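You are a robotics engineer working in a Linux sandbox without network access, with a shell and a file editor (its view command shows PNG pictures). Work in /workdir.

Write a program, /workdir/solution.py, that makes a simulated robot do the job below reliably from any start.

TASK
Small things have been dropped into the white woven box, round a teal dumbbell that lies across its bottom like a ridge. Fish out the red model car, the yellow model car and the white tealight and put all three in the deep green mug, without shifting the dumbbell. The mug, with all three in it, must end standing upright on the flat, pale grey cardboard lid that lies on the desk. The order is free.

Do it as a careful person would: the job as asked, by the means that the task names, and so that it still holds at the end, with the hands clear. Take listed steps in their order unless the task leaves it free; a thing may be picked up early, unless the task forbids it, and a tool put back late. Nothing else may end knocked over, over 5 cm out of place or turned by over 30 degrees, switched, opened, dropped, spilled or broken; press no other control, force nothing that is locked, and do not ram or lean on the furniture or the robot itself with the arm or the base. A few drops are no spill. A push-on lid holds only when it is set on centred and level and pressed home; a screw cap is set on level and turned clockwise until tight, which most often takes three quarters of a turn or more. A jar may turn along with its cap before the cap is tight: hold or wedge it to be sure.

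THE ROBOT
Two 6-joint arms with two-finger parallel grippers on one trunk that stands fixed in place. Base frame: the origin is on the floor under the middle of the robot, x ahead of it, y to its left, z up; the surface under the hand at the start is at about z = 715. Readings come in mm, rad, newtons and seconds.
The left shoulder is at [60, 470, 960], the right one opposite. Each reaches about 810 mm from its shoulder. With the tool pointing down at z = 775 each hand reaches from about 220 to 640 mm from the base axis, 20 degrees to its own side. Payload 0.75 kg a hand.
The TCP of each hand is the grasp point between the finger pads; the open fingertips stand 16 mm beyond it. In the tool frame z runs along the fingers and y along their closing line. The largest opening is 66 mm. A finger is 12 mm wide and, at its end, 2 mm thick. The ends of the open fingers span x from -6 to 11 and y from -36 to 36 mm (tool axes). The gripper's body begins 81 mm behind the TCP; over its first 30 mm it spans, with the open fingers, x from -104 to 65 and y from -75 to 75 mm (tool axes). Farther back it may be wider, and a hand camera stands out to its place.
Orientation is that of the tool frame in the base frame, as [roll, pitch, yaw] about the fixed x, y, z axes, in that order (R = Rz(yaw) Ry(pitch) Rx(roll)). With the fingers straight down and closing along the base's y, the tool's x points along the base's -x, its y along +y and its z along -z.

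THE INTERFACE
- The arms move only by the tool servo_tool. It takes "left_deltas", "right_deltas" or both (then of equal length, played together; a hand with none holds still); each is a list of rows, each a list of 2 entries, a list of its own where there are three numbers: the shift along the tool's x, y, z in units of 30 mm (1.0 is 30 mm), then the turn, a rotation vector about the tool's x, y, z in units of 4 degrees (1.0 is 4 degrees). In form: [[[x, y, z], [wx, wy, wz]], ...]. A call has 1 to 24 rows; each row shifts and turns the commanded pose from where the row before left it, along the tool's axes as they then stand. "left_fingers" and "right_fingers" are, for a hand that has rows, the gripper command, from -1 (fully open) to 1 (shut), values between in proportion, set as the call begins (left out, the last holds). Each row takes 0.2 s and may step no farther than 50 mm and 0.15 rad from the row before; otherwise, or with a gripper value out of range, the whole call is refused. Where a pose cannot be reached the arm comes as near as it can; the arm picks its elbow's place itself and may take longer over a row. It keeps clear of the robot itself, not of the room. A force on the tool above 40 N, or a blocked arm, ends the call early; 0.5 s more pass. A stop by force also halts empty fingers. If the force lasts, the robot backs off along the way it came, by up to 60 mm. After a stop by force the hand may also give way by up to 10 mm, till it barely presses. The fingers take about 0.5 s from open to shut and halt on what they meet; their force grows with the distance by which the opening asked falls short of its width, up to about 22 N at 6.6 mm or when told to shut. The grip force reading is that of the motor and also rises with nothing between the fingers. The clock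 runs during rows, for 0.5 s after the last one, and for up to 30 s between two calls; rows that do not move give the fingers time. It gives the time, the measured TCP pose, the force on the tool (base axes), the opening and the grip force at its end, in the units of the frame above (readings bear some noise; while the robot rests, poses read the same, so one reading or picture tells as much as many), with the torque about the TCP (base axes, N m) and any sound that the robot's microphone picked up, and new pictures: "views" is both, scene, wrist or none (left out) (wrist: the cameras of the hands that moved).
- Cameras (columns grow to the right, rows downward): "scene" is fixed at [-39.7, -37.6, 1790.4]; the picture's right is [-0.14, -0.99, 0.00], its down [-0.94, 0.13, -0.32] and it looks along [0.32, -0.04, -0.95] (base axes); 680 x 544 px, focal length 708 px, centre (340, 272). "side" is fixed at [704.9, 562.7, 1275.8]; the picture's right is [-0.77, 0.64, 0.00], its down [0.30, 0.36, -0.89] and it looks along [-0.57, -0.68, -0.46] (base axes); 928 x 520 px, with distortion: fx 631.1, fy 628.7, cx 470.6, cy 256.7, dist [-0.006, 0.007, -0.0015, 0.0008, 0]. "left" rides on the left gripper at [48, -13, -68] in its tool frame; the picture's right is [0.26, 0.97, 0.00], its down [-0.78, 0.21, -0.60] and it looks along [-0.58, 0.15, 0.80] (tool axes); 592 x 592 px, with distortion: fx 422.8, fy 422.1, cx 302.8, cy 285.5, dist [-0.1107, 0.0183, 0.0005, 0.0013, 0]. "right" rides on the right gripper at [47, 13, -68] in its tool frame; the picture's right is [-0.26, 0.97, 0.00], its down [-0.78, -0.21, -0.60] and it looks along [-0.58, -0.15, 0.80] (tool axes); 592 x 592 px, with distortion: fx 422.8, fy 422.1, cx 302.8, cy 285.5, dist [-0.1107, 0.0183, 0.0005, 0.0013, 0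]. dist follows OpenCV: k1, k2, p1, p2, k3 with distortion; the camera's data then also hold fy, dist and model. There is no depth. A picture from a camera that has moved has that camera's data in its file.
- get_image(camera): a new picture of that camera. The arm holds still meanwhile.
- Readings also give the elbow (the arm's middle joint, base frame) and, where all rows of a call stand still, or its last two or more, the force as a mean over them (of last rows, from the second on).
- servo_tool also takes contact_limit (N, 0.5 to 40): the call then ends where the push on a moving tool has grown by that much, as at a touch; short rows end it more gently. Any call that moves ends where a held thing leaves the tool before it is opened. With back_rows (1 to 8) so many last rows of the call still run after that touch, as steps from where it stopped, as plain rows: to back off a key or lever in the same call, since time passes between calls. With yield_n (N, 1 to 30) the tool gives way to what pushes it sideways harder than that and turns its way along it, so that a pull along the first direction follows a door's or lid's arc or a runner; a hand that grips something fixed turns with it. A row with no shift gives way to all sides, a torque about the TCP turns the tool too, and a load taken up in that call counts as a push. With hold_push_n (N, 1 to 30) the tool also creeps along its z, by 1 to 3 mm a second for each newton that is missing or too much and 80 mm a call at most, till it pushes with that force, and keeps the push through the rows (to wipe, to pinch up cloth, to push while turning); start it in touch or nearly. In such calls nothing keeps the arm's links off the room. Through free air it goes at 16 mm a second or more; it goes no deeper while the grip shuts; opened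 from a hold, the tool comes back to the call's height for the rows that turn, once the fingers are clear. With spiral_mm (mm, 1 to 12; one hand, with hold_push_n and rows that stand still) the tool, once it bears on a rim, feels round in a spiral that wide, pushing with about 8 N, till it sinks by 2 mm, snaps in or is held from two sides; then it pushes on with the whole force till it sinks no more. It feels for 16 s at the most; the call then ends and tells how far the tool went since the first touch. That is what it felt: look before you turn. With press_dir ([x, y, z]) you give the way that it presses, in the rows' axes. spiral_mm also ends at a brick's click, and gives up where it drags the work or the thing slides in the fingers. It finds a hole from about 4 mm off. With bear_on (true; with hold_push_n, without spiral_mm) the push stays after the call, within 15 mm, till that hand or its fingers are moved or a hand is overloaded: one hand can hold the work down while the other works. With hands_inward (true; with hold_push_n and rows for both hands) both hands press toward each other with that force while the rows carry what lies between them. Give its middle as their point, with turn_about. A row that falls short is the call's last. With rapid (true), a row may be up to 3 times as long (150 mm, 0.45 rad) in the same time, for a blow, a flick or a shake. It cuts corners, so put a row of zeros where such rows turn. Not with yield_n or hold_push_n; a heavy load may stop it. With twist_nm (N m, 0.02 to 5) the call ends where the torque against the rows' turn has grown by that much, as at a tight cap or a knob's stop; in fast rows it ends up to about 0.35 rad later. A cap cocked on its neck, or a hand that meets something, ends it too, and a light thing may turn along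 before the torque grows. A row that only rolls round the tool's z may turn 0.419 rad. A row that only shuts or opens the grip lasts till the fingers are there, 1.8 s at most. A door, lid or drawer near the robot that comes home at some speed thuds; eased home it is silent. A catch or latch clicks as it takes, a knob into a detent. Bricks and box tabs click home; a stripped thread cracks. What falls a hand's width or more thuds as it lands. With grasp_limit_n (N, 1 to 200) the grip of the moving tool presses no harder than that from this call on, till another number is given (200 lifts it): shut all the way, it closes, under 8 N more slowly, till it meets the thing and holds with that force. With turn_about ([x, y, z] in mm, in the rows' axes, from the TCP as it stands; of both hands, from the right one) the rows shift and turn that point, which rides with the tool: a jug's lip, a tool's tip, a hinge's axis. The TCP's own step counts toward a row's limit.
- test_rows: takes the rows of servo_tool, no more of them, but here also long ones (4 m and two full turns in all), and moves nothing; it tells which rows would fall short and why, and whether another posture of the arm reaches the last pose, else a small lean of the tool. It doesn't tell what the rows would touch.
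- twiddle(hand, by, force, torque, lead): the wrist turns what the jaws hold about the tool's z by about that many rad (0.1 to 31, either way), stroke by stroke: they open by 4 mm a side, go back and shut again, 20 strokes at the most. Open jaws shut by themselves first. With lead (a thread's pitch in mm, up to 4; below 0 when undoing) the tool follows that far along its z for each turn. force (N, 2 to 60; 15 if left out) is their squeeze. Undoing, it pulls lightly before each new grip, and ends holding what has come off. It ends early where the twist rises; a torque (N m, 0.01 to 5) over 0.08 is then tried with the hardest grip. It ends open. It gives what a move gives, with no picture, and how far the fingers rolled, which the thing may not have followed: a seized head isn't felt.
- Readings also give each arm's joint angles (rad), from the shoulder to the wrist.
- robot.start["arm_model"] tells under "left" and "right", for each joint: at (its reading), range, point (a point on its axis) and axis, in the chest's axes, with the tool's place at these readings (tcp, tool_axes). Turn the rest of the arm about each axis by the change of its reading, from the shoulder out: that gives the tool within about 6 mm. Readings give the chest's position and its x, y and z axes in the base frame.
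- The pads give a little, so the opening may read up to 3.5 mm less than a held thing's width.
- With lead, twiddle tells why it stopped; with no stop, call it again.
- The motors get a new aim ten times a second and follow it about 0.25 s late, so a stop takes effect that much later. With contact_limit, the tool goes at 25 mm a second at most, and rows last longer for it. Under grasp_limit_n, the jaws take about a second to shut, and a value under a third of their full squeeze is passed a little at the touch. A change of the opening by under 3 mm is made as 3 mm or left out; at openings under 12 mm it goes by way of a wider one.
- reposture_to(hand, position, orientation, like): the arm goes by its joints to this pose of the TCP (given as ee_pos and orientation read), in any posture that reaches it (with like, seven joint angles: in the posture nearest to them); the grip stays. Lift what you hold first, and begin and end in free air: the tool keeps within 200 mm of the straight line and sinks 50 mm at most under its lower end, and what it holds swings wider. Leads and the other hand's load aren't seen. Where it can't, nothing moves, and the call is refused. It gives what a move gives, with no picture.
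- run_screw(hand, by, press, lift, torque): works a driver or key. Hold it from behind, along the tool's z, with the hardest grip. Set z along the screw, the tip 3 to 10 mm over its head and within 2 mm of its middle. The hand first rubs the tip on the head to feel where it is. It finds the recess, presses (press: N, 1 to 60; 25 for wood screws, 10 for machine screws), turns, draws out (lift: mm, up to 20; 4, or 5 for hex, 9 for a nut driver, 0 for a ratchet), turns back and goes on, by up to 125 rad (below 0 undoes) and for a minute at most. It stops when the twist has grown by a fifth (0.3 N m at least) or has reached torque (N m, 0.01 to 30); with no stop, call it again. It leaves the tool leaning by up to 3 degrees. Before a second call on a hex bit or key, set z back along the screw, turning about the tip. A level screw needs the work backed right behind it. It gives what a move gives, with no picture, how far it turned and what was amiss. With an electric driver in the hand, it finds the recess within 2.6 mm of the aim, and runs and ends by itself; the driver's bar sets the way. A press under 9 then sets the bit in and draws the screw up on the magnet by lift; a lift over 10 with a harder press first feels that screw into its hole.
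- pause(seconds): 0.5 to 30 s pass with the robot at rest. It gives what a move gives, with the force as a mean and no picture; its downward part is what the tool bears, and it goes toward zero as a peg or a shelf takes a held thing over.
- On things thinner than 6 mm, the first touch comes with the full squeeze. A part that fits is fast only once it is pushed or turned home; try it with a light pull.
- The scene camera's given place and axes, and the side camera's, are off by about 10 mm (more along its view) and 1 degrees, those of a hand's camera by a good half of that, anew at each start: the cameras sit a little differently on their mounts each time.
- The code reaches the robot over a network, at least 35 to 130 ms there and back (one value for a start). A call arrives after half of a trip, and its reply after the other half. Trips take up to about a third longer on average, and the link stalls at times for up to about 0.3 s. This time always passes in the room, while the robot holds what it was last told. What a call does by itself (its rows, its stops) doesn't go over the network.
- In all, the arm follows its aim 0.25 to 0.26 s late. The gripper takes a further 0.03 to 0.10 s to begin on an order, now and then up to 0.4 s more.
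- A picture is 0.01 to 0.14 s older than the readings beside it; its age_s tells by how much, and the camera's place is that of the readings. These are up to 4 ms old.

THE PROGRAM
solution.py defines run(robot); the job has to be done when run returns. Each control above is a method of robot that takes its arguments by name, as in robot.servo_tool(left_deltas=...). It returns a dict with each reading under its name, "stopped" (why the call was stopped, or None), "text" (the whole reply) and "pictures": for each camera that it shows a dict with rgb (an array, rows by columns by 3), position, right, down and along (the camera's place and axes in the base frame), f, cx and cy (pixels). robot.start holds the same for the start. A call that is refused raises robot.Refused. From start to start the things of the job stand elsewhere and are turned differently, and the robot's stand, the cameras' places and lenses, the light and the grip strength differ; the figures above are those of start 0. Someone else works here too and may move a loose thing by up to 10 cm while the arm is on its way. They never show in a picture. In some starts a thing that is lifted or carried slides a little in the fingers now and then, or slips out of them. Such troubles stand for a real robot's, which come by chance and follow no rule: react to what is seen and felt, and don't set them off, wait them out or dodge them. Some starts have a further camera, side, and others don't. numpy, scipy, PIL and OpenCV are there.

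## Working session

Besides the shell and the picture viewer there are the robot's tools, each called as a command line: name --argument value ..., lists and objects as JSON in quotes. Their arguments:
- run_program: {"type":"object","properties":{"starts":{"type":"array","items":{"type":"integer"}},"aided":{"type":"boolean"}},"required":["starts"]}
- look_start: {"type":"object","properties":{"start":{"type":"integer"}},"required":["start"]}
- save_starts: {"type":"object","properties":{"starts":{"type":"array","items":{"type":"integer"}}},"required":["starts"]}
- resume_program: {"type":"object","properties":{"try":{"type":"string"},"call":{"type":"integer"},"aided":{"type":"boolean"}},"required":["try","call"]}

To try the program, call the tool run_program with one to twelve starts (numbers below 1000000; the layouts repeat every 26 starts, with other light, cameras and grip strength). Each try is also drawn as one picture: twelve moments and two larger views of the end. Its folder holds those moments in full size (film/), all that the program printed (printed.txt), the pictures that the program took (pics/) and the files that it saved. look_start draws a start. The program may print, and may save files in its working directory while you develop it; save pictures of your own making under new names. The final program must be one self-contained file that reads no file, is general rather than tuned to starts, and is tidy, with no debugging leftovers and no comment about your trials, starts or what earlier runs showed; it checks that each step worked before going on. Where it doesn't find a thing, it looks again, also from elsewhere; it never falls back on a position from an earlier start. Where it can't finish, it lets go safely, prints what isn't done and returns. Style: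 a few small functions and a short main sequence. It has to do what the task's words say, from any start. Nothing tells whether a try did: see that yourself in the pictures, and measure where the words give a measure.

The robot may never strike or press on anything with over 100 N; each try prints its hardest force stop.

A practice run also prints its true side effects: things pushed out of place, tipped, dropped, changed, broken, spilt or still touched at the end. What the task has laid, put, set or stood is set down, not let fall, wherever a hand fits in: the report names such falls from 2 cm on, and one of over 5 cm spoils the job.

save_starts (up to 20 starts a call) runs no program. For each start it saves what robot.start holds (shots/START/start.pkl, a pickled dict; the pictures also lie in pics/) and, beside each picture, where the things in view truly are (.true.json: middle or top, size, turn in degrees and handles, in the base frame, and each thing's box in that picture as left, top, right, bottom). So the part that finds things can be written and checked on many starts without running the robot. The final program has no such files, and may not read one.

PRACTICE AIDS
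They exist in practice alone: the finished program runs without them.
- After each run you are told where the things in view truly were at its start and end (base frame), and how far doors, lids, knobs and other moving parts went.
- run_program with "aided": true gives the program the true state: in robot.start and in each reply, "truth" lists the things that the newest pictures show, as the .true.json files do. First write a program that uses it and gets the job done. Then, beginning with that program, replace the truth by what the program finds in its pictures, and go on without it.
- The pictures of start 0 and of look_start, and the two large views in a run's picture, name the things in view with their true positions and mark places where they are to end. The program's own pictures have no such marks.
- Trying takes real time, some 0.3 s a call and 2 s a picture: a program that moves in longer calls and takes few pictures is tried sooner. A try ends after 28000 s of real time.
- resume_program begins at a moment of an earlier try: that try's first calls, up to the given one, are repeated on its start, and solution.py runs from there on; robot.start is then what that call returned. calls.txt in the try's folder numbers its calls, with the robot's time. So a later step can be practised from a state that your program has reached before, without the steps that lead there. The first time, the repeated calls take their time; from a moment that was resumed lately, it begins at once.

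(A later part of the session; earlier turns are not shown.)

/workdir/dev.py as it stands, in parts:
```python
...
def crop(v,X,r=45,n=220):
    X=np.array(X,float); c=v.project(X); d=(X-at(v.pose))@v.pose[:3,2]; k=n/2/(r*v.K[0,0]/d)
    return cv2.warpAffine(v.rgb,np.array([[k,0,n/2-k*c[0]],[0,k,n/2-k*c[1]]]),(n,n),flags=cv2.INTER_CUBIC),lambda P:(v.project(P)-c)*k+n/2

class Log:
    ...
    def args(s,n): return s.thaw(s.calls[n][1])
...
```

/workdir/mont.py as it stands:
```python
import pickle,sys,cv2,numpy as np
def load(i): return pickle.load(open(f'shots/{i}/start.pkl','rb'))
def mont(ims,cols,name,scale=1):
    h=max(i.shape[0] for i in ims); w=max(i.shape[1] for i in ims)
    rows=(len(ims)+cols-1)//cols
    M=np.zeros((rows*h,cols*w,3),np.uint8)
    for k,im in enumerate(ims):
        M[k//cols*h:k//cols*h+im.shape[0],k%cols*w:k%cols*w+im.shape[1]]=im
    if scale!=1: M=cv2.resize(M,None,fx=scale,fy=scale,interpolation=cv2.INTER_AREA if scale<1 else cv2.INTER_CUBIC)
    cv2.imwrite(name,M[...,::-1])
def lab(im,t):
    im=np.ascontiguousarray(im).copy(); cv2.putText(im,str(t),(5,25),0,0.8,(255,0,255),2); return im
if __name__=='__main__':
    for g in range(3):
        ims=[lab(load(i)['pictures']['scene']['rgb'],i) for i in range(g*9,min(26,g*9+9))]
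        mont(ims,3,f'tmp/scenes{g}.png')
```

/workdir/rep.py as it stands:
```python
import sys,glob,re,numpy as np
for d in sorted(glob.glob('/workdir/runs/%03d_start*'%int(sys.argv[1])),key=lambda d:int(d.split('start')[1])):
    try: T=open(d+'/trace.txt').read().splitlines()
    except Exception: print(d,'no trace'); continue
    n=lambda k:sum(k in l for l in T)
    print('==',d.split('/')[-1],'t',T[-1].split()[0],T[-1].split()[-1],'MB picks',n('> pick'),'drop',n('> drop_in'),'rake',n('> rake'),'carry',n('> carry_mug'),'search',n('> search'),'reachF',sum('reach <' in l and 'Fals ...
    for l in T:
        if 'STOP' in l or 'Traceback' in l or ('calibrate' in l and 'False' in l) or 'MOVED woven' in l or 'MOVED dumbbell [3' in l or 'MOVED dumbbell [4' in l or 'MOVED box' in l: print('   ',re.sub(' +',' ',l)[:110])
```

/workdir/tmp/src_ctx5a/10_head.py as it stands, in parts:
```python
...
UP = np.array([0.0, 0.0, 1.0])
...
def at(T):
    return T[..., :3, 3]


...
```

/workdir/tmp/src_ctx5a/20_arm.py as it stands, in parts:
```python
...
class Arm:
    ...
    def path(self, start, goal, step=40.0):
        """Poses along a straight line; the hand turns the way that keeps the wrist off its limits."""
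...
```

run_program --starts '[104,105,107,109,110,113,114,116,117,118]' --aided true

```text
start 104: the program ran to its end; ended at 384 s after 223 calls; force stops 0; side effects: none; picture: runs/017_start104/film.png
truly, at the start (base frame, mm): model car middle [330.0, 230.0, 738.0], turned -90.0 degrees; mug middle [268.0, -151.0, 762.0], turned -110.0 degrees; model car middle [290.0, 70.0, 738.0], turned -90.0 degrees; tealight middle [370.0, 70.0, 731.0], turned -90.0 degrees; box lid middle [302.0, -384.0, 721.0], turned -11.0 degrees; dumbbell middle [330.0, 150.0, 756.0], turned 0.0 degrees; woven box middle [330.0, 150.0, 782.0], turned -90.0 degrees; model car front wheels middle [290.0, 51.0, 729.0], turned to -0.0 degrees (shut 0.0, open 360.0); model car rear wheels middle [290.0, 89.0, 729.0], turned to -0.0 degrees (shut 0.0, open 360.0); model car front wheels middle [330.0, 211.0, 729.0], turned to -0.0 degrees (shut 0.0, open 360.0); timer dial middle [524.0, -16.0, 759.0], turned to 0.0 degrees (shut 0.0, open 270.0); model car rear wheels middle [330.0, 249.0, 729.0], turned to -0.0 degrees (shut 0.0, open 360.0); massage ball middle [560.0, 140.0, 752.0], turned -90.0 degrees; start key middle [507.0, -95.0, 751.0], slid to -0.0 (shut 0.0, open 2.0); stretch timer middle [520.0, -50.0, 733.0], turned -90.0 degrees; massage ball middle [560.0, 220.0, 752.0], turned -90.0 degrees
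truly, at the end (base frame, mm): model car middle [303.0, -385.0, 787.0], turned -40.0 degrees; mug middle [294.0, -403.0, 775.0], turned -119.0 degrees; model car middle [303.0, -386.0, 764.0], turned 85.0 degrees; tealight middle [308.0, -401.0, 743.0], turned -101.0 degrees; box lid middle [302.0, -384.0, 721.0], turned -11.0 degrees; dumbbell middle [334.0, 149.0, 756.0], turned -1.0 degrees; model car front wheels middle [318.0, -399.0, 783.0], turned to 86.4 degrees (shut 0.0, open 360.0); model car rear wheels middle [290.0, -375.0, 774.0], turned to -116.3 degrees (shut 0.0, open 360.0); model car rear wheels middle [302.0, -407.0, 760.0], turned to 51.4 degrees (shut 0.0, open 360.0); model car front wheels middle [305.0, -370.0, 751.0], turned to 95.1 degrees (shut 0.0, open 360.0); left pedal middle [620.0, -638.0, 896.0], turned to -0.0 degrees (shut 0.0, open 360.0); woven box middle [334.0, 149.0, 782.0], turned -91.0 degrees; face cloth middle [611.0, -371.0, 718.0], its own corners [[456.0, -213.0, 718.0], [453.0, -515.0, 718.0], [757.0, -523.0, 718.0], [759.0, -221.0, 718.0]], 100% lying open; massage ball middle [560.0, 220.0, 752.0], turned -90.0 degrees
truly, parts that move: model car front wheels turns from 0 (shut) to 360 (open) degrees: -0 at the start, -0 to -0 on the way, 0 at the end; model car rear wheels turns from 0 (shut) to 360 (open) degrees: -0 at the start, -0 to -0 on the way, 0 at the end; model car front wheels turns from 0 (shut) to 360 (open) degrees: -0 at the start, -0 to -0 on the way, 0 at the end; timer dial turns from 0 (shut) to 270 (open) degrees: 0 at the start, 0 to 0 on the way, 0 at the end; model car rear wheels turns from 0 (shut) to 360 (open) degrees: -0 at the start, -0 to -0 on the way, 0 at the end; start key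 slides from 0 (shut) to 2 (open) mm: -0 at the start, -0 to -0 on the way, -0 at the end; model car rear wheels turns from 0 (shut) to 360 (open) degrees: -0 at the start, -0 to 39.8 on the way, 7.7 at the end; model car front wheels turns from 0 (shut) to 360 (open) degrees: -0 at the start, -0 to 86.1 on the way, 86.1 at the end

start 105: the program ran to its end; ended at 369 s after 205 calls; force stops 0; side effects: none; picture: runs/017_start105/film.png
truly, at the start (base frame, mm): model car middle [330.0, 230.0, 738.0], turned -90.0 degrees; mug middle [300.0, -102.0, 762.0], turned 122.0 degrees; model car middle [290.0, 70.0, 738.0], turned -90.0 degrees; tealight middle [370.0, 70.0, 731.0], turned -90.0 degrees; box lid middle [274.0, -300.0, 721.0], turned 174.0 degrees; dumbbell middle [330.0, 150.0, 756.0], turned 0.0 degrees; woven box middle [330.0, 150.0, 782.0], turned -90.0 degrees; model car rear wheels middle [290.0, 89.0, 729.0], turned to -0.0 degrees (shut 0.0, open 360.0); model car front wheels middle [290.0, 51.0, 729.0], turned to -0.0 degrees (shut 0.0, open 360.0); model car front wheels middle [330.0, 211.0, 729.0], turned to -0.0 degrees (shut 0.0, open 360.0); model car rear wheels middle [330.0, 249.0, 729.0], turned to -0.0 degrees (shut 0.0, open 360.0); timer dial middle [524.0, -16.0, 759.0], turned to 0.0 degrees (shut 0.0, open 270.0); massage ball middle [560.0, 140.0, 752.0], turned -90.0 degrees; massage ball middle [560.0, 220.0, 752.0], turned -90.0 degrees; stretch timer middle [520.0, -50.0, 733.0], turned -90.0 degrees; ball tray middle [560.0, 180.0, 730.0], turned -90.0 degrees
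truly, at the end (base frame, mm): model car middle [267.0, -310.0, 824.0], turned -113.0 degrees; mug middle [267.0, -288.0, 775.0], turned 128.0 degrees; model car middle [267.0, -292.0, 766.0], turned -78.0 degrees; tealight middle [284.0, -316.0, 754.0], turned -109.0 degrees; box lid middle [274.0, -300.0, 721.0], turned 174.0 degrees; dumbbell middle [330.0, 150.0, 756.0], turned 0.0 degrees; model car front wheels middle [259.0, -329.0, 829.0], turned to 77.8 degrees (shut 0.0, open 360.0); model car rear wheels middle [271.0, -301.0, 806.0], turned to 8.7 degrees (shut 0.0, open 360.0); model car front wheels middle [275.0, -295.0, 747.0], turned to 190.7 degrees (shut 0.0, open 360.0); left pedal middle [620.0, -638.0, 896.0], turned to -0.0 degrees (shut 0.0, open 360.0); dumbbell middle [580.0, 450.0, 741.0], turned -6.0 degrees; woven box middle [330.0, 150.0, 782.0], turned -90.0 degrees; dumbbell middle [590.0, 350.0, 741.0], turned 5.0 degrees; face cloth middle [611.0, -371.0, 718.0], its own corners [[456.0, -213.0, 718.0], [453.0, -515.0, 718.0], [757.0, -523.0, 718.0], [759.0, -221.0, 718.0]], 100% lying open; massage ball middle [560.0, 220.0, 752.0], turned -90.0 degrees
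truly, parts that move: model car rear wheels turns from 0 (shut) to 360 (open) degrees: -0 at the start, -0 to -0 on the way, 0 at the end; model car front wheels turns from 0 (shut) to 360 (open) degrees: -0 at the start, -0 to -0 on the way, 0 at the end; model car front wheels turns from 0 (shut) to 360 (open) degrees: -0 at the start, -0 to -0 on the way, -0 at the end; model car rear wheels turns from 0 (shut) to 360 (open) degrees: -0 at the start, -0 to -0 on the way, -0 at the end; timer dial turns from 0 (shut) to 270 (open) degrees: 0 at the start, 0 to 0 on the way, 0 at the end; model car rear wheels turns from 0 (shut) to 360 (open) degrees: -0 at the start, -0 to 10.2 on the way, 8.7 at the end; start key slides from 0 (shut) to 2 (open) mm: -0 at the start, -0 to -0 on the way, -0 at the end; left pedal turns from 0 (shut) to 360 (open) degrees: -0 at the start, -0 to -0 on the way, -0 at the end

start 107: the program ran to its end; ended at 401 s after 230 calls; force stops 0; side effects: none; picture: runs/017_start107/film.png
truly, at the start (base frame, mm): model car middle [380.0, 230.0, 738.0], turned -90.0 degrees; mug middle [369.0, -99.0, 762.0], turned 173.0 degrees; model car middle [340.0, 70.0, 738.0], turned -90.0 degrees; tealight middle [420.0, 70.0, 731.0], turned -90.0 degrees; box lid middle [374.0, -371.0, 721.0], turned 103.0 degrees; dumbbell middle [380.0, 150.0, 756.0], turned 0.0 degrees; woven box middle [380.0, 150.0, 782.0], turned -90.0 degrees; model car rear wheels middle [340.0, 89.0, 729.0], turned to -0.0 degrees (shut 0.0, open 360.0); model car front wheels middle [340.0, 51.0, 729.0], turned to -0.0 degrees (shut 0.0, open 360.0); model car front wheels middle [380.0, 211.0, 729.0], turned to -0.0 degrees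 (shut 0.0, open 360.0); model car rear wheels middle [380.0, 249.0, 729.0], turned to -0.0 degrees (shut 0.0, open 360.0); start key middle [557.0, -95.0, 751.0], slid to -0.0 (shut 0.0, open 2.0); timer dial middle [574.0, -16.0, 759.0], turned to 0.0 degrees (shut 0.0, open 270.0); stretch timer middle [570.0, -50.0, 733.0], turned -90.0 degrees; massage ball middle [610.0, 140.0, 752.0], turned -90.0 degrees; hourglass middle [685.0, -155.0, 777.0], turned -90.0 degrees
truly, at the end (base frame, mm): model car middle [375.0, -369.0, 789.0], turned -31.0 degrees; mug middle [358.0, -368.0, 775.0], turned 175.0 degrees; model car middle [375.0, -369.0, 764.0], turned 149.0 degrees; tealight middle [389.0, -375.0, 743.0], turned -97.0 degrees; box lid middle [374.0, -371.0, 721.0], turned 103.0 degrees; dumbbell middle [380.0, 150.0, 756.0], turned 0.0 degrees; model car front wheels middle [393.0, -380.0, 783.0], turned to 8.3 degrees (shut 0.0, open 360.0); model car rear wheels middle [361.0, -361.0, 777.0], turned to -86.0 degrees (shut 0.0, open 360.0); model car rear wheels middle [393.0, -379.0, 761.0], turned to -16.9 degrees (shut 0.0, open 360.0); model car front wheels middle [361.0, -361.0, 750.0], turned to 121.7 degrees (shut 0.0, open 360.0); woven box middle [380.0, 150.0, 782.0], turned -90.0 degrees; left pedal middle [670.0, -638.0, 896.0], turned to -0.0 degrees (shut 0.0, open 360.0); dumbbell middle [630.0, 450.0, 741.0], turned -6.0 degrees; dumbbell middle [640.0, 350.0, 741.0], turned 5.0 degrees
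truly, parts that move: model car rear wheels turns from 0 (shut) to 360 (open) degrees: -0 at the start, -0 to -0 on the way, 0 at the end; model car front wheels turns from 0 (shut) to 360 (open) degrees: -0 at the start, -0 to -0 on the way, 0 at the end; model car front wheels turns from 0 (shut) to 360 (open) degrees: -0 at the start, -0 to -0 on the way, -0 at the end; model car rear wheels turns from 0 (shut) to 360 (open) degrees: -0 at the start, -0 to -0 on the way, -0 at the end; start key slides from 0 (shut) to 2 (open) mm: -0 at the start, -0 to -0 on the way, -0 at the end; timer dial turns from 0 (shut) to 270 (open) degrees: 0 at the start, 0 to 0 on the way, 0 at the end; model car rear wheels turns from 0 (shut) to 360 (open) degrees: -0 at the start, -0 to 5 on the way, 4.5 at the end; model car front wheels turns from 0 (shut) to 360 (open) degrees: -0 at the start, -0 to 121.8 on the way, 7.3 at the end

start 109: the program ran to its end; ended at 325 s after 184 calls; force stops 0; side effects: none; picture: runs/017_start109/film.png
truly, at the start (base frame, mm): model car middle [430.0, 280.0, 738.0], turned -90.0 degrees; mug middle [377.0, -32.0, 762.0], turned -62.0 degrees; model car middle [390.0, 120.0, 738.0], turned -90.0 degrees; tealight middle [470.0, 120.0, 731.0], turned -90.0 degrees; box lid middle [412.0, -284.0, 721.0], turned 154.0 degrees; dumbbell middle [430.0, 200.0, 756.0], turned 0.0 degrees; woven box middle [430.0, 200.0, 782.0], turned -90.0 degrees; model car front wheels middle [430.0, 261.0, 729.0], turned to -0.0 degrees (shut 0.0, open 360.0); model car rear wheels middle [390.0, 139.0, 729.0], turned to -0.0 degrees (shut 0.0, open 360.0); model car rear wheels middle [430.0, 299.0, 729.0], turned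 to -0.0 degrees (shut 0.0, open 360.0); model car front wheels middle [390.0, 101.0, 729.0], turned to -0.0 degrees (shut 0.0, open 360.0); massage ball middle [660.0, 190.0, 752.0], turned -90.0 degrees; massage ball middle [660.0, 270.0, 752.0], turned -90.0 degrees; timer dial middle [625.0, 34.0, 759.0], turned to 0.0 degrees (shut 0.0, open 270.0); ball tray middle [660.0, 230.0, 730.0], turned -90.0 degrees
truly, at the end (base frame, mm): model car middle [414.0, -287.0, 789.0], turned 17.0 degrees; mug middle [423.0, -302.0, 775.0], turned -64.0 degrees; model car middle [414.0, -287.0, 764.0], turned -170.0 degrees; tealight middle [421.0, -273.0, 743.0], turned -97.0 degrees; box lid middle [412.0, -284.0, 721.0], turned 154.0 degrees; dumbbell middle [430.0, 200.0, 756.0], turned 0.0 degrees; model car rear wheels middle [397.0, -291.0, 777.0], turned to -99.2 degrees (shut 0.0, open 360.0); model car front wheels middle [433.0, -280.0, 784.0], turned to 2.0 degrees (shut 0.0, open 360.0); model car front wheels middle [398.0, -288.0, 751.0], turned to 61.2 degrees (shut 0.0, open 360.0); model car rear wheels middle [434.0, -282.0, 761.0], turned to 3.7 degrees (shut 0.0, open 360.0); woven box middle [430.0, 200.0, 782.0], turned -90.0 degrees
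truly, parts that move: model car front wheels turns from 0 (shut) to 360 (open) degrees: -0 at the start, -0 to -0 on the way, 0 at the end; model car rear wheels turns from 0 (shut) to 360 (open) degrees: -0 at the start, -0 to -0 on the way, 0 at the end; model car rear wheels turns from 0 (shut) to 360 (open) degrees: -0 at the start, -0 to -0 on the way, 0 at the end; model car front wheels turns from 0 (shut) to 360 (open) degrees: -0 at the start, -0 to -0 on the way, 0 at the end; timer dial turns from 0 (shut) to 270 (open) degrees: 0 at the start, 0 to 0 on the way, 0 at the end; model car front wheels turns from 0 (shut) to 360 (open) degrees: -0 at the start, -0 to 4.3 on the way, 4.3 at the end; left pedal turns from 0 (shut) to 360 (open) degrees: -0 at the start, -0 to -0 on the way, -0 at the end; start key slides from 0 (shut) to 2 (open) mm: -0 at the start, -0 to -0 on the way, -0 at the end

start 110: the program ran to its end; ended at 376 s after 225 calls; force stops 0; side effects: none; picture: runs/017_start110/film.png
truly, at the start (base frame, mm): model car middle [380.0, 180.0, 738.0], turned -90.0 degrees; mug middle [296.0, -134.0, 762.0], turned -68.0 degrees; model car middle [340.0, 20.0, 738.0], turned -90.0 degrees; tealight middle [420.0, 20.0, 731.0], turned -90.0 degrees; box lid middle [347.0, -413.0, 721.0], turned 90.0 degrees; dumbbell middle [380.0, 100.0, 756.0], turned 0.0 degrees; woven box middle [380.0, 100.0, 782.0], turned -90.0 degrees; model car rear wheels middle [340.0, 39.0, 729.0], turned to -0.0 degrees (shut 0.0, open 360.0); model car front wheels middle [340.0, 1.0, 729.0], turned to -0.0 degrees (shut 0.0, open 360.0); model car front wheels middle [380.0, 161.0, 729.0], turned to -0.0 degrees (shut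 0.0, open 360.0); model car rear wheels middle [380.0, 199.0, 729.0], turned to -0.0 degrees (shut 0.0, open 360.0); timer dial middle [574.0, -66.0, 759.0], turned to 0.0 degrees (shut 0.0, open 270.0); massage ball middle [610.0, 90.0, 752.0], turned -90.0 degrees; massage ball middle [610.0, 170.0, 752.0], turned -90.0 degrees; stretch timer middle [570.0, -100.0, 733.0], turned -90.0 degrees; ball tray middle [610.0, 130.0, 730.0], turned -90.0 degrees
truly, at the end (base frame, mm): model car middle [343.0, -418.0, 787.0], turned -76.0 degrees; mug middle [348.0, -435.0, 775.0], turned -71.0 degrees; model car middle [342.0, -418.0, 764.0], turned -174.0 degrees; tealight middle [336.0, -414.0, 743.0], turned -89.0 degrees; box lid middle [347.0, -413.0, 721.0], turned 90.0 degrees; dumbbell middle [381.0, 99.0, 756.0], turned 0.0 degrees; model car front wheels middle [346.0, -437.0, 778.0], turned to 224.4 degrees (shut 0.0, open 360.0); model car rear wheels middle [337.0, -400.0, 778.0], turned to -164.9 degrees (shut 0.0, open 360.0); model car front wheels middle [323.0, -420.0, 758.0], turned to 135.9 degrees (shut 0.0, open 360.0); model car rear wheels middle [360.0, -416.0, 753.0], turned to -82.3 degrees (shut 0.0, open 360.0); left pedal middle [670.0, -688.0, 896.0], turned to -0.0 degrees (shut 0.0, open 360.0); woven box middle [381.0, 99.0, 782.0], turned -90.0 degrees
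truly, parts that move: model car rear wheels turns from 0 (shut) to 360 (open) degrees: -0 at the start, -0 to -0 on the way, 0 at the end; model car front wheels turns from 0 (shut) to 360 (open) degrees: -0 at the start, -0 to -0 on the way, 0 at the end; model car front wheels turns from 0 (shut) to 360 (open) degrees: -0 at the start, -0 to -0 on the way, 0 at the end; model car rear wheels turns from 0 (shut) to 360 (open) degrees: -0 at the start, -0 to -0 on the way, 0 at the end; timer dial turns from 0 (shut) to 270 (open) degrees: 0 at the start, 0 to 0 on the way, 0 at the end; start key slides from 0 (shut) to 2 (open) mm: -0 at the start, -0 to -0 on the way, -0 at the end; model car rear wheels turns from 0 (shut) to 360 (open) degrees: -0 at the start, -0 to -0 on the way, -0 at the end; model car front wheels turns from 0 (shut) to 360 (open) degrees: -0 at the start, -0 to -0 on the way, -0 at the end

start 113: the program ran to its end; ended at 340 s after 197 calls; force stops 0; side effects: none; picture: runs/017_start113/film.png
truly, at the start (base frame, mm): model car middle [380.0, 280.0, 738.0], turned -90.0 degrees; mug middle [410.0, -52.0, 762.0], turned -65.0 degrees; model car middle [340.0, 120.0, 738.0], turned -90.0 degrees; tealight middle [420.0, 120.0, 731.0], turned -90.0 degrees; box lid middle [369.0, -302.0, 721.0], turned -27.0 degrees; dumbbell middle [380.0, 200.0, 756.0], turned 0.0 degrees; start key middle [557.0, -45.0, 751.0], slid to -0.0 (shut 0.0, open 2.0); woven box middle [380.0, 200.0, 782.0], turned -90.0 degrees; stretch timer middle [570.0, 0.0, 733.0], turned -90.0 degrees; timer dial middle [575.0, 34.0, 759.0], turned to 0.0 degrees (shut 0.0, open 270.0); model car rear wheels middle [340.0, 139.0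, 729.0], turned to -0.0 degrees (shut 0.0, open 360.0); model car front wheels middle [340.0, 101.0, 729.0], turned to -0.0 degrees (shut 0.0, open 360.0); hourglass middle [685.0, -105.0, 777.0], turned -90.0 degrees; model car front wheels middle [380.0, 261.0, 729.0], turned to -0.0 degrees (shut 0.0, open 360.0); model car rear wheels middle [380.0, 299.0, 729.0], turned to -0.0 degrees (shut 0.0, open 360.0); face cloth middle [661.0, -321.0, 718.0], its own corners [[506.0, -163.0, 718.0], [503.0, -465.0, 718.0], [807.0, -473.0, 718.0], [809.0, -171.0, 718.0]], 100% lying open
truly, at the end (base frame, mm): model car middle [368.0, -304.0, 787.0], turned 4.0 degrees; mug middle [372.0, -321.0, 775.0], turned -73.0 degrees; model car middle [368.0, -304.0, 764.0], turned 159.0 degrees; tealight middle [357.0, -304.0, 743.0], turned -99.0 degrees; box lid middle [370.0, -302.0, 721.0], turned -27.0 degrees; dumbbell middle [380.0, 200.0, 756.0], turned 0.0 degrees; model car rear wheels middle [349.0, -305.0, 779.0], turned to 2.0 degrees (shut 0.0, open 360.0); model car front wheels middle [387.0, -303.0, 778.0], turned to 39.8 degrees (shut 0.0, open 360.0); model car front wheels middle [349.0, -296.0, 758.0], turned to 36.8 degrees (shut 0.0, open 360.0); model car rear wheels middle [384.0, -310.0, 753.0], turned to 6.2 degrees (shut 0.0, open 360.0); woven box middle [380.0, 200.0, 782.0], turned -90.0 degrees; left pedal middle [670.0, -588.0, 896.0], turned to -0.0 degrees (shut 0.0, open 360.0); dumbbell middle [630.0, 500.0, 741.0], turned -6.0 degrees; dumbbell middle [640.0, 400.0, 741.0], turned 5.0 degrees; massage ball middle [610.0, 270.0, 752.0], turned -90.0 degrees
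truly, parts that move: start key slides from 0 (shut) to 2 (open) mm: -0 at the start, -0 to -0 on the way, -0 at the end; timer dial turns from 0 (shut) to 270 (open) degrees: 0 at the start, 0 to 0 on the way, 0 at the end; model car rear wheels turns from 0 (shut) to 360 (open) degrees: -0 at the start, -0 to -0 on the way, 0 at the end; model car front wheels turns from 0 (shut) to 360 (open) degrees: -0 at the start, -0 to -0 on the way, 0 at the end; model car front wheels turns from 0 (shut) to 360 (open) degrees: -0 at the start, -0 to -0 on the way, 0 at the end; model car rear wheels turns from 0 (shut) to 360 (open) degrees: -0 at the start, -0 to -0 on the way, 0 at the end; model car front wheels turns from 0 (shut) to 360 (open) degrees: -0 at the start, -0 to -0 on the way, -0 at the end; left pedal turns from 0 (shut) to 360 (open) degrees: -0 at the start, -0 to -0 on the way, -0 at the end

start 114: the program ran to its end; ended at 426 s after 242 calls; force stops 0; side effects: none; picture: runs/017_start114/film.png
truly, at the start (base frame, mm): model car middle [380.0, 230.0, 738.0], turned -90.0 degrees; mug middle [306.0, -180.0, 762.0], turned -86.0 degrees; model car middle [340.0, 70.0, 738.0], turned -90.0 degrees; tealight middle [420.0, 70.0, 731.0], turned -90.0 degrees; box lid middle [335.0, -391.0, 721.0], turned -75.0 degrees; dumbbell middle [380.0, 150.0, 756.0], turned 0.0 degrees; woven box middle [380.0, 150.0, 782.0], turned -90.0 degrees; model car front wheels middle [340.0, 51.0, 729.0], turned to -0.0 degrees (shut 0.0, open 360.0); model car rear wheels middle [340.0, 89.0, 729.0], turned to -0.0 degrees (shut 0.0, open 360.0); model car front wheels middle [380.0, 211.0, 729.0], turned to -0.0 degrees (shut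 0.0, open 360.0); model car rear wheels middle [380.0, 249.0, 729.0], turned to -0.0 degrees (shut 0.0, open 360.0); start key middle [557.0, -95.0, 751.0], slid to -0.0 (shut 0.0, open 2.0); timer dial middle [574.0, -16.0, 759.0], turned to 0.0 degrees (shut 0.0, open 270.0); hourglass middle [685.0, -155.0, 777.0], turned -90.0 degrees; stretch timer middle [570.0, -50.0, 733.0], turned -90.0 degrees
truly, at the end (base frame, mm): model car middle [335.0, -392.0, 797.0], turned -58.0 degrees; mug middle [338.0, -409.0, 775.0], turned -85.0 degrees; model car middle [335.0, -391.0, 771.0], turned 122.0 degrees; tealight middle [326.0, -382.0, 743.0], turned -119.0 degrees; box lid middle [335.0, -391.0, 721.0], turned -75.0 degrees; dumbbell middle [380.0, 150.0, 756.0], turned 0.0 degrees; model car front wheels middle [346.0, -409.0, 791.0], turned to 134.4 degrees (shut 0.0, open 360.0); model car rear wheels middle [326.0, -377.0, 785.0], turned to 96.1 degrees (shut 0.0, open 360.0); model car rear wheels middle [346.0, -408.0, 768.0], turned to 11.3 degrees (shut 0.0, open 360.0); model car front wheels middle [326.0, -377.0, 758.0], turned to 17.7 degrees (shut 0.0, open 360.0); woven box middle [380.0, 150.0, 782.0], turned -90.0 degrees; left pedal middle [670.0, -638.0, 896.0], turned to -0.0 degrees (shut 0.0, open 360.0)
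truly, parts that move: model car front wheels turns from 0 (shut) to 360 (open) degrees: -0 at the start, -0 to -0 on the way, 0 at the end; model car rear wheels turns from 0 (shut) to 360 (open) degrees: -0 at the start, -0 to -0 on the way, 0 at the end; model car front wheels turns from 0 (shut) to 360 (open) degrees: -0 at the start, -0 to -0 on the way, 0 at the end; model car rear wheels turns from 0 (shut) to 360 (open) degrees: -0 at the start, -0 to -0 on the way, 0 at the end; start key slides from 0 (shut) to 2 (open) mm: -0 at the start, -0 to -0 on the way, -0 at the end; timer dial turns from 0 (shut) to 270 (open) degrees: 0 at the start, 0 to 0 on the way, 0 at the end; model car rear wheels turns from 0 (shut) to 360 (open) degrees: -0 at the start, -10 to 158.2 on the way, 152.7 at the end; model car front wheels turns from 0 (shut) to 360 (open) degrees: -0 at the start, -5.9 to 160 on the way, 152.1 at the end

start 116: the program ran to its end; ended at 376 s after 225 calls; force stops 0; side effects: none; picture: runs/017_start116/film.png
truly, at the start (base frame, mm): model car middle [330.0, 230.0, 738.0], turned -90.0 degrees; mug middle [358.0, -107.0, 762.0], turned 12.0 degrees; model car middle [290.0, 70.0, 738.0], turned -90.0 degrees; tealight middle [370.0, 70.0, 731.0], turned -90.0 degrees; box lid middle [315.0, -416.0, 721.0], turned 118.0 degrees; dumbbell middle [330.0, 150.0, 756.0], turned 0.0 degrees; woven box middle [330.0, 150.0, 782.0], turned -90.0 degrees; model car rear wheels middle [290.0, 89.0, 729.0], turned to -0.0 degrees (shut 0.0, open 360.0); model car front wheels middle [290.0, 51.0, 729.0], turned to -0.0 degrees (shut 0.0, open 360.0); model car front wheels middle [330.0, 211.0, 729.0], turned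 to -0.0 degrees (shut 0.0, open 360.0); model car rear wheels middle [330.0, 249.0, 729.0], turned to -0.0 degrees (shut 0.0, open 360.0); timer dial middle [525.0, -15.0, 759.0], turned to 0.0 degrees (shut 0.0, open 270.0); massage ball middle [560.0, 140.0, 752.0], turned -90.0 degrees; stretch timer middle [520.0, -50.0, 733.0], turned -90.0 degrees; start key middle [507.0, -95.0, 751.0], slid to -0.0 (shut 0.0, open 2.0); massage ball middle [560.0, 220.0, 752.0], turned -90.0 degrees
truly, at the end (base frame, mm): model car middle [318.0, -413.0, 808.0], turned -53.0 degrees; mug middle [333.0, -406.0, 775.0], turned 11.0 degrees; model car middle [315.0, -410.0, 765.0], turned -143.0 degrees; tealight middle [311.0, -401.0, 743.0], turned 129.0 degrees; box lid middle [315.0, -416.0, 721.0], turned 118.0 degrees; dumbbell middle [330.0, 150.0, 756.0], turned 0.0 degrees; model car front wheels middle [330.0, -428.0, 816.0], turned to 292.6 degrees (shut 0.0, open 360.0); model car rear wheels middle [315.0, -408.0, 788.0], turned to 8.1 degrees (shut 0.0, open 360.0); model car front wheels middle [299.0, -420.0, 756.0], turned to 78.1 degrees (shut 0.0, open 360.0); model car rear wheels middle [330.0, -397.0, 756.0], turned to 3.8 degrees (shut 0.0, open 360.0); left pedal middle [620.0, -638.0, 896.0], turned to -0.0 degrees (shut 0.0, open 360.0); dumbbell middle [580.0, 450.0, 741.0], turned -6.0 degrees; woven box middle [330.0, 150.0, 782.0], turned -90.0 degrees; dumbbell middle [590.0, 350.0, 741.0], turned 5.0 degrees; face cloth middle [611.0, -371.0, 718.0], its own corners [[456.0, -213.0, 718.0], [453.0, -515.0, 718.0], [757.0, -523.0, 718.0], [759.0, -221.0, 718.0]], 100% lying open; massage ball middle [560.0, 220.0, 752.0], turned -90.0 degrees
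truly, parts that move: model car rear wheels turns from 0 (shut) to 360 (open) degrees: -0 at the start, -0 to -0 on the way, 0 at the end; model car front wheels turns from 0 (shut) to 360 (open) degrees: -0 at the start, -0 to -0 on the way, -0 at the end; model car front wheels turns from 0 (shut) to 360 (open) degrees: -0 at the start, -0 to -0 on the way, 0 at the end; model car rear wheels turns from 0 (shut) to 360 (open) degrees: -0 at the start, -0 to -0 on the way, 0 at the end; timer dial turns from 0 (shut) to 270 (open) degrees: 0 at the start, 0 to 0 on the way, 0 at the end; start key slides from 0 (shut) to 2 (open) mm: -0 at the start, -0 to -0 on the way, -0 at the end; model car rear wheels turns from 0 (shut) to 360 (open) degrees: -0 at the start, -0.3 to 7.8 on the way, 7.8 at the end; model car front wheels turns from 0 (shut) to 360 (open) degrees: -0 at the start, -0 to 297 on the way, 297 at the end

start 117: the program ran to its end; ended at 343 s after 200 calls; force stops 0; side effects: none; picture: runs/017_start117/film.png
truly, at the start (base frame, mm): model car middle [380.0, 230.0, 738.0], turned -90.0 degrees; mug middle [308.0, -104.0, 762.0], turned -94.0 degrees; model car middle [340.0, 70.0, 738.0], turned -90.0 degrees; tealight middle [420.0, 70.0, 731.0], turned -90.0 degrees; box lid middle [362.0, -370.0, 721.0], turned -102.0 degrees; dumbbell middle [380.0, 150.0, 756.0], turned 0.0 degrees; woven box middle [380.0, 150.0, 782.0], turned -90.0 degrees; model car rear wheels middle [340.0, 89.0, 729.0], turned to -0.0 degrees (shut 0.0, open 360.0); model car front wheels middle [340.0, 51.0, 729.0], turned to -0.0 degrees (shut 0.0, open 360.0); model car front wheels middle [380.0, 211.0, 729.0], turned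 to -0.0 degrees (shut 0.0, open 360.0); model car rear wheels middle [380.0, 249.0, 729.0], turned to -0.0 degrees (shut 0.0, open 360.0); timer dial middle [574.0, -16.0, 759.0], turned to 0.0 degrees (shut 0.0, open 270.0); massage ball middle [610.0, 140.0, 752.0], turned -90.0 degrees; stretch timer middle [570.0, -50.0, 733.0], turned -90.0 degrees; start key middle [557.0, -95.0, 751.0], slid to -0.0 (shut 0.0, open 2.0); massage ball middle [610.0, 220.0, 752.0], turned -90.0 degrees
truly, at the end (base frame, mm): model car middle [346.0, -356.0, 784.0], turned -37.0 degrees; mug middle [361.0, -384.0, 775.0], turned -91.0 degrees; model car middle [365.0, -375.0, 766.0], turned -133.0 degrees; tealight middle [366.0, -353.0, 743.0], turned -35.0 degrees; box lid middle [362.0, -370.0, 721.0], turned -102.0 degrees; dumbbell middle [380.0, 150.0, 756.0], turned 0.0 degrees; model car front wheels middle [355.0, -363.0, 802.0], turned to -2.1 degrees (shut 0.0, open 360.0); model car rear wheels middle [378.0, -359.0, 772.0], turned to 30.3 degrees (shut 0.0, open 360.0); model car rear wheels middle [351.0, -360.0, 764.0], turned to -282.6 degrees (shut 0.0, open 360.0); model car front wheels middle [358.0, -380.0, 746.0], turned to 100.7 degrees (shut 0.0, open 360.0); woven box middle [380.0, 150.0, 782.0], turned -90.0 degrees; dumbbell middle [630.0, 450.0, 741.0], turned -6.0 degrees; left pedal middle [670.0, -638.0, 896.0], turned to -0.0 degrees (shut 0.0, open 360.0); dumbbell middle [640.0, 350.0, 741.0], turned 5.0 degrees
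truly, parts that move: model car rear wheels turns from 0 (shut) to 360 (open) degrees: -0 at the start, -0 to -0 on the way, 0 at the end; model car front wheels turns from 0 (shut) to 360 (open) degrees: -0 at the start, -0 to -0 on the way, 0 at the end; model car front wheels turns from 0 (shut) to 360 (open) degrees: -0 at the start, -0.9 to -0 on the way, -0.9 at the end; model car rear wheels turns from 0 (shut) to 360 (open) degrees: -0 at the start, -0 to -0 on the way, 0 at the end; timer dial turns from 0 (shut) to 270 (open) degrees: 0 at the start, 0 to 0 on the way, 0 at the end; start key slides from 0 (shut) to 2 (open) mm: -0 at the start, -0 to -0 on the way, -0 at the end; model car rear wheels turns from 0 (shut) to 360 (open) degrees: -0 at the start, -0.9 to -0 on the way, -0.9 at the end; model car front wheels turns from 0 (shut) to 360 (open) degrees: -0 at the start, -2.1 to -0 on the way, -2.1 at the end

start 118: the program ran to its end; ended at 332 s after 194 calls; force stops 0; side effects: none; picture: runs/017_start118/film.png
truly, at the start (base frame, mm): model car middle [380.0, 280.0, 738.0], turned -90.0 degrees; mug middle [318.0, -16.0, 762.0], turned -175.0 degrees; model car middle [340.0, 120.0, 738.0], turned -90.0 degrees; tealight middle [420.0, 120.0, 731.0], turned -90.0 degrees; box lid middle [331.0, -236.0, 721.0], turned -5.0 degrees; dumbbell middle [380.0, 200.0, 756.0], turned 0.0 degrees; woven box middle [380.0, 200.0, 782.0], turned -90.0 degrees; start key middle [557.0, -45.0, 751.0], slid to -0.0 (shut 0.0, open 2.0); model car front wheels middle [340.0, 101.0, 729.0], turned to -0.0 degrees (shut 0.0, open 360.0); model car rear wheels middle [340.0, 139.0, 729.0], turned to -0.0 degrees (shut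 0.0, open 360.0); model car front wheels middle [380.0, 261.0, 729.0], turned to -0.0 degrees (shut 0.0, open 360.0); timer dial middle [575.0, 34.0, 759.0], turned to 0.0 degrees (shut 0.0, open 270.0); stretch timer middle [570.0, 0.0, 733.0], turned -90.0 degrees; model car rear wheels middle [380.0, 299.0, 729.0], turned to -0.0 degrees (shut 0.0, open 360.0); hourglass middle [685.0, -105.0, 777.0], turned -90.0 degrees; massage ball middle [610.0, 190.0, 752.0], turned -90.0 degrees
truly, at the end (base frame, mm): model car middle [351.0, -232.0, 783.0], turned 12.0 degrees; mug middle [315.0, -241.0, 775.0], turned -171.0 degrees; model car middle [320.0, -245.0, 783.0], turned 52.0 degrees; tealight middle [328.0, -238.0, 743.0], turned -87.0 degrees; box lid middle [331.0, -236.0, 721.0], turned -5.0 degrees; dumbbell middle [381.0, 200.0, 756.0], turned 0.0 degrees; model car rear wheels middle [329.0, -243.0, 802.0], turned to -8.3 degrees (shut 0.0, open 360.0); model car front wheels middle [344.0, -231.0, 802.0], turned to -6.0 degrees (shut 0.0, open 360.0); model car front wheels middle [329.0, -243.0, 764.0], turned to 24.4 degrees (shut 0.0, open 360.0); model car rear wheels middle [340.0, -232.0, 765.0], turned to -310.3 degrees (shut 0.0, open 360.0); woven box middle [381.0, 200.0, 782.0], turned -90.0 degrees; left pedal middle [670.0, -588.0, 896.0], turned to -0.0 degrees (shut 0.0, open 360.0); dumbbell middle [630.0, 500.0, 741.0], turned -6.0 degrees; dumbbell middle [640.0, 400.0, 741.0], turned 5.0 degrees; massage ball middle [610.0, 270.0, 752.0], turned -90.0 degrees
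truly, parts that move: start key slides from 0 (shut) to 2 (open) mm: -0 at the start, -0 to -0 on the way, -0 at the end; model car front wheels turns from 0 (shut) to 360 (open) degrees: -0 at the start, -0 to -0 on the way, 0 at the end; model car rear wheels turns from 0 (shut) to 360 (open) degrees: -0 at the start, -0 to -0 on the way, 0 at the end; model car front wheels turns from 0 (shut) to 360 (open) degrees: -0 at the start, -0 to -0 on the way, 0 at the end; timer dial turns from 0 (shut) to 270 (open) degrees: 0 at the start, 0 to 0 on the way, 0 at the end; model car rear wheels turns from 0 (shut) to 360 (open) degrees: -0 at the start, -0 to -0 on the way, 0 at the end; model car front wheels turns from 0 (shut) to 360 (open) degrees: -0 at the start, -0 to -0 on the way, -0 at the end; left pedal turns from 0 (shut) to 360 (open) degrees: -0 at the start, -0 to -0 on the way, -0 at the end
```

```bash
cd /workdir && python rep.py 17; cat > tmp/piles.py <<'E'
import sys,re,os; sys.path.insert(0,'/workdir')
from dev import *
r=int(sys.argv[1]); ims=[]
for s in map(int,sys.argv[2:]):
    L=Log(r,s)
    for n,(f,a) in enumerate(L.calls):
        if f=='find_in_mug':
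            V,room,name=L.args(n); im,_=crop(V[0],at(room['mug'])-20*UP,52,260); ims.append(lab(im,s))
    V=L.V[-1]; m=[t for t in V.truth['mug']][0]; im,_=crop(V,np.array(m['centre'])+(0,0,35),70,260); ims.append(im)
mont(ims,8,'/workdir/tmp/o.png',0.8)
E
python tmp/piles.py 17 105 116 118 117 114 107; grep -n "MOVED woven" runs/017_start1{04,10,18}/trace.txt | cut -c1-150
```

```text
== 017_start104 t 384 319 MB picks 3 drop 3 rake 0 carry 1 search 4 reachF 1 recheckNone 0 
     257 ** MOVED woven box [330. 150. 782.] [334. 149. 782.] yaw -91.0 tilt 0
     259 ** MOVED dumbbell [330. 150. 756.] [580. 450. 741.] yaw -6.0 tilt 0
== 017_start105 t 369 314 MB picks 3 drop 3 rake 0 carry 1 search 5 reachF 0 recheckNone 0 
== 017_start107 t 401 309 MB picks 4 drop 3 rake 0 carry 1 search 5 reachF 1 recheckNone 0 
     185 !! STOP stopped in row 4 (left hand): the held thing left the tool; the commanded pose is now the measure
== 017_start109 t 325 315 MB picks 3 drop 3 rake 0 carry 1 search 4 reachF 0 recheckNone 0 
== 017_start110 t 376 309 MB picks 4 drop 3 rake 0 carry 1 search 5 reachF 1 recheckNone 0 
     175 !! STOP stopped in row 5 (left hand): the held thing left the tool; the commanded pose is now the measure
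== 017_start113 t 340 317 MB picks 3 drop 3 rake 0 carry 1 search 4 reachF 0 recheckNone 0 
== 017_start114 t 426 315 MB picks 4 drop 3 rake 1 carry 1 search 6 reachF 0 recheckNone 1 
== 017_start116 t 376 314 MB picks 4 drop 3 rake 0 carry 1 search 5 reachF 2 recheckNone 0 
     243 !! STOP stopped in row 5 (left hand): the held thing left the tool; the commanded pose is now the measure
== 017_start117 t 343 313 MB picks 3 drop 3 rake 0 carry 1 search 4 reachF 1 recheckNone 0 
== 017_start118 t 332 318 MB picks 3 drop 3 rake 0 carry 1 search 4 reachF 0 recheckNone 0 
runs/017_start104/trace.txt:114:  257    ** MOVED woven box [330. 150. 782.] [334. 149. 782.] yaw -91.0 tilt 0
```

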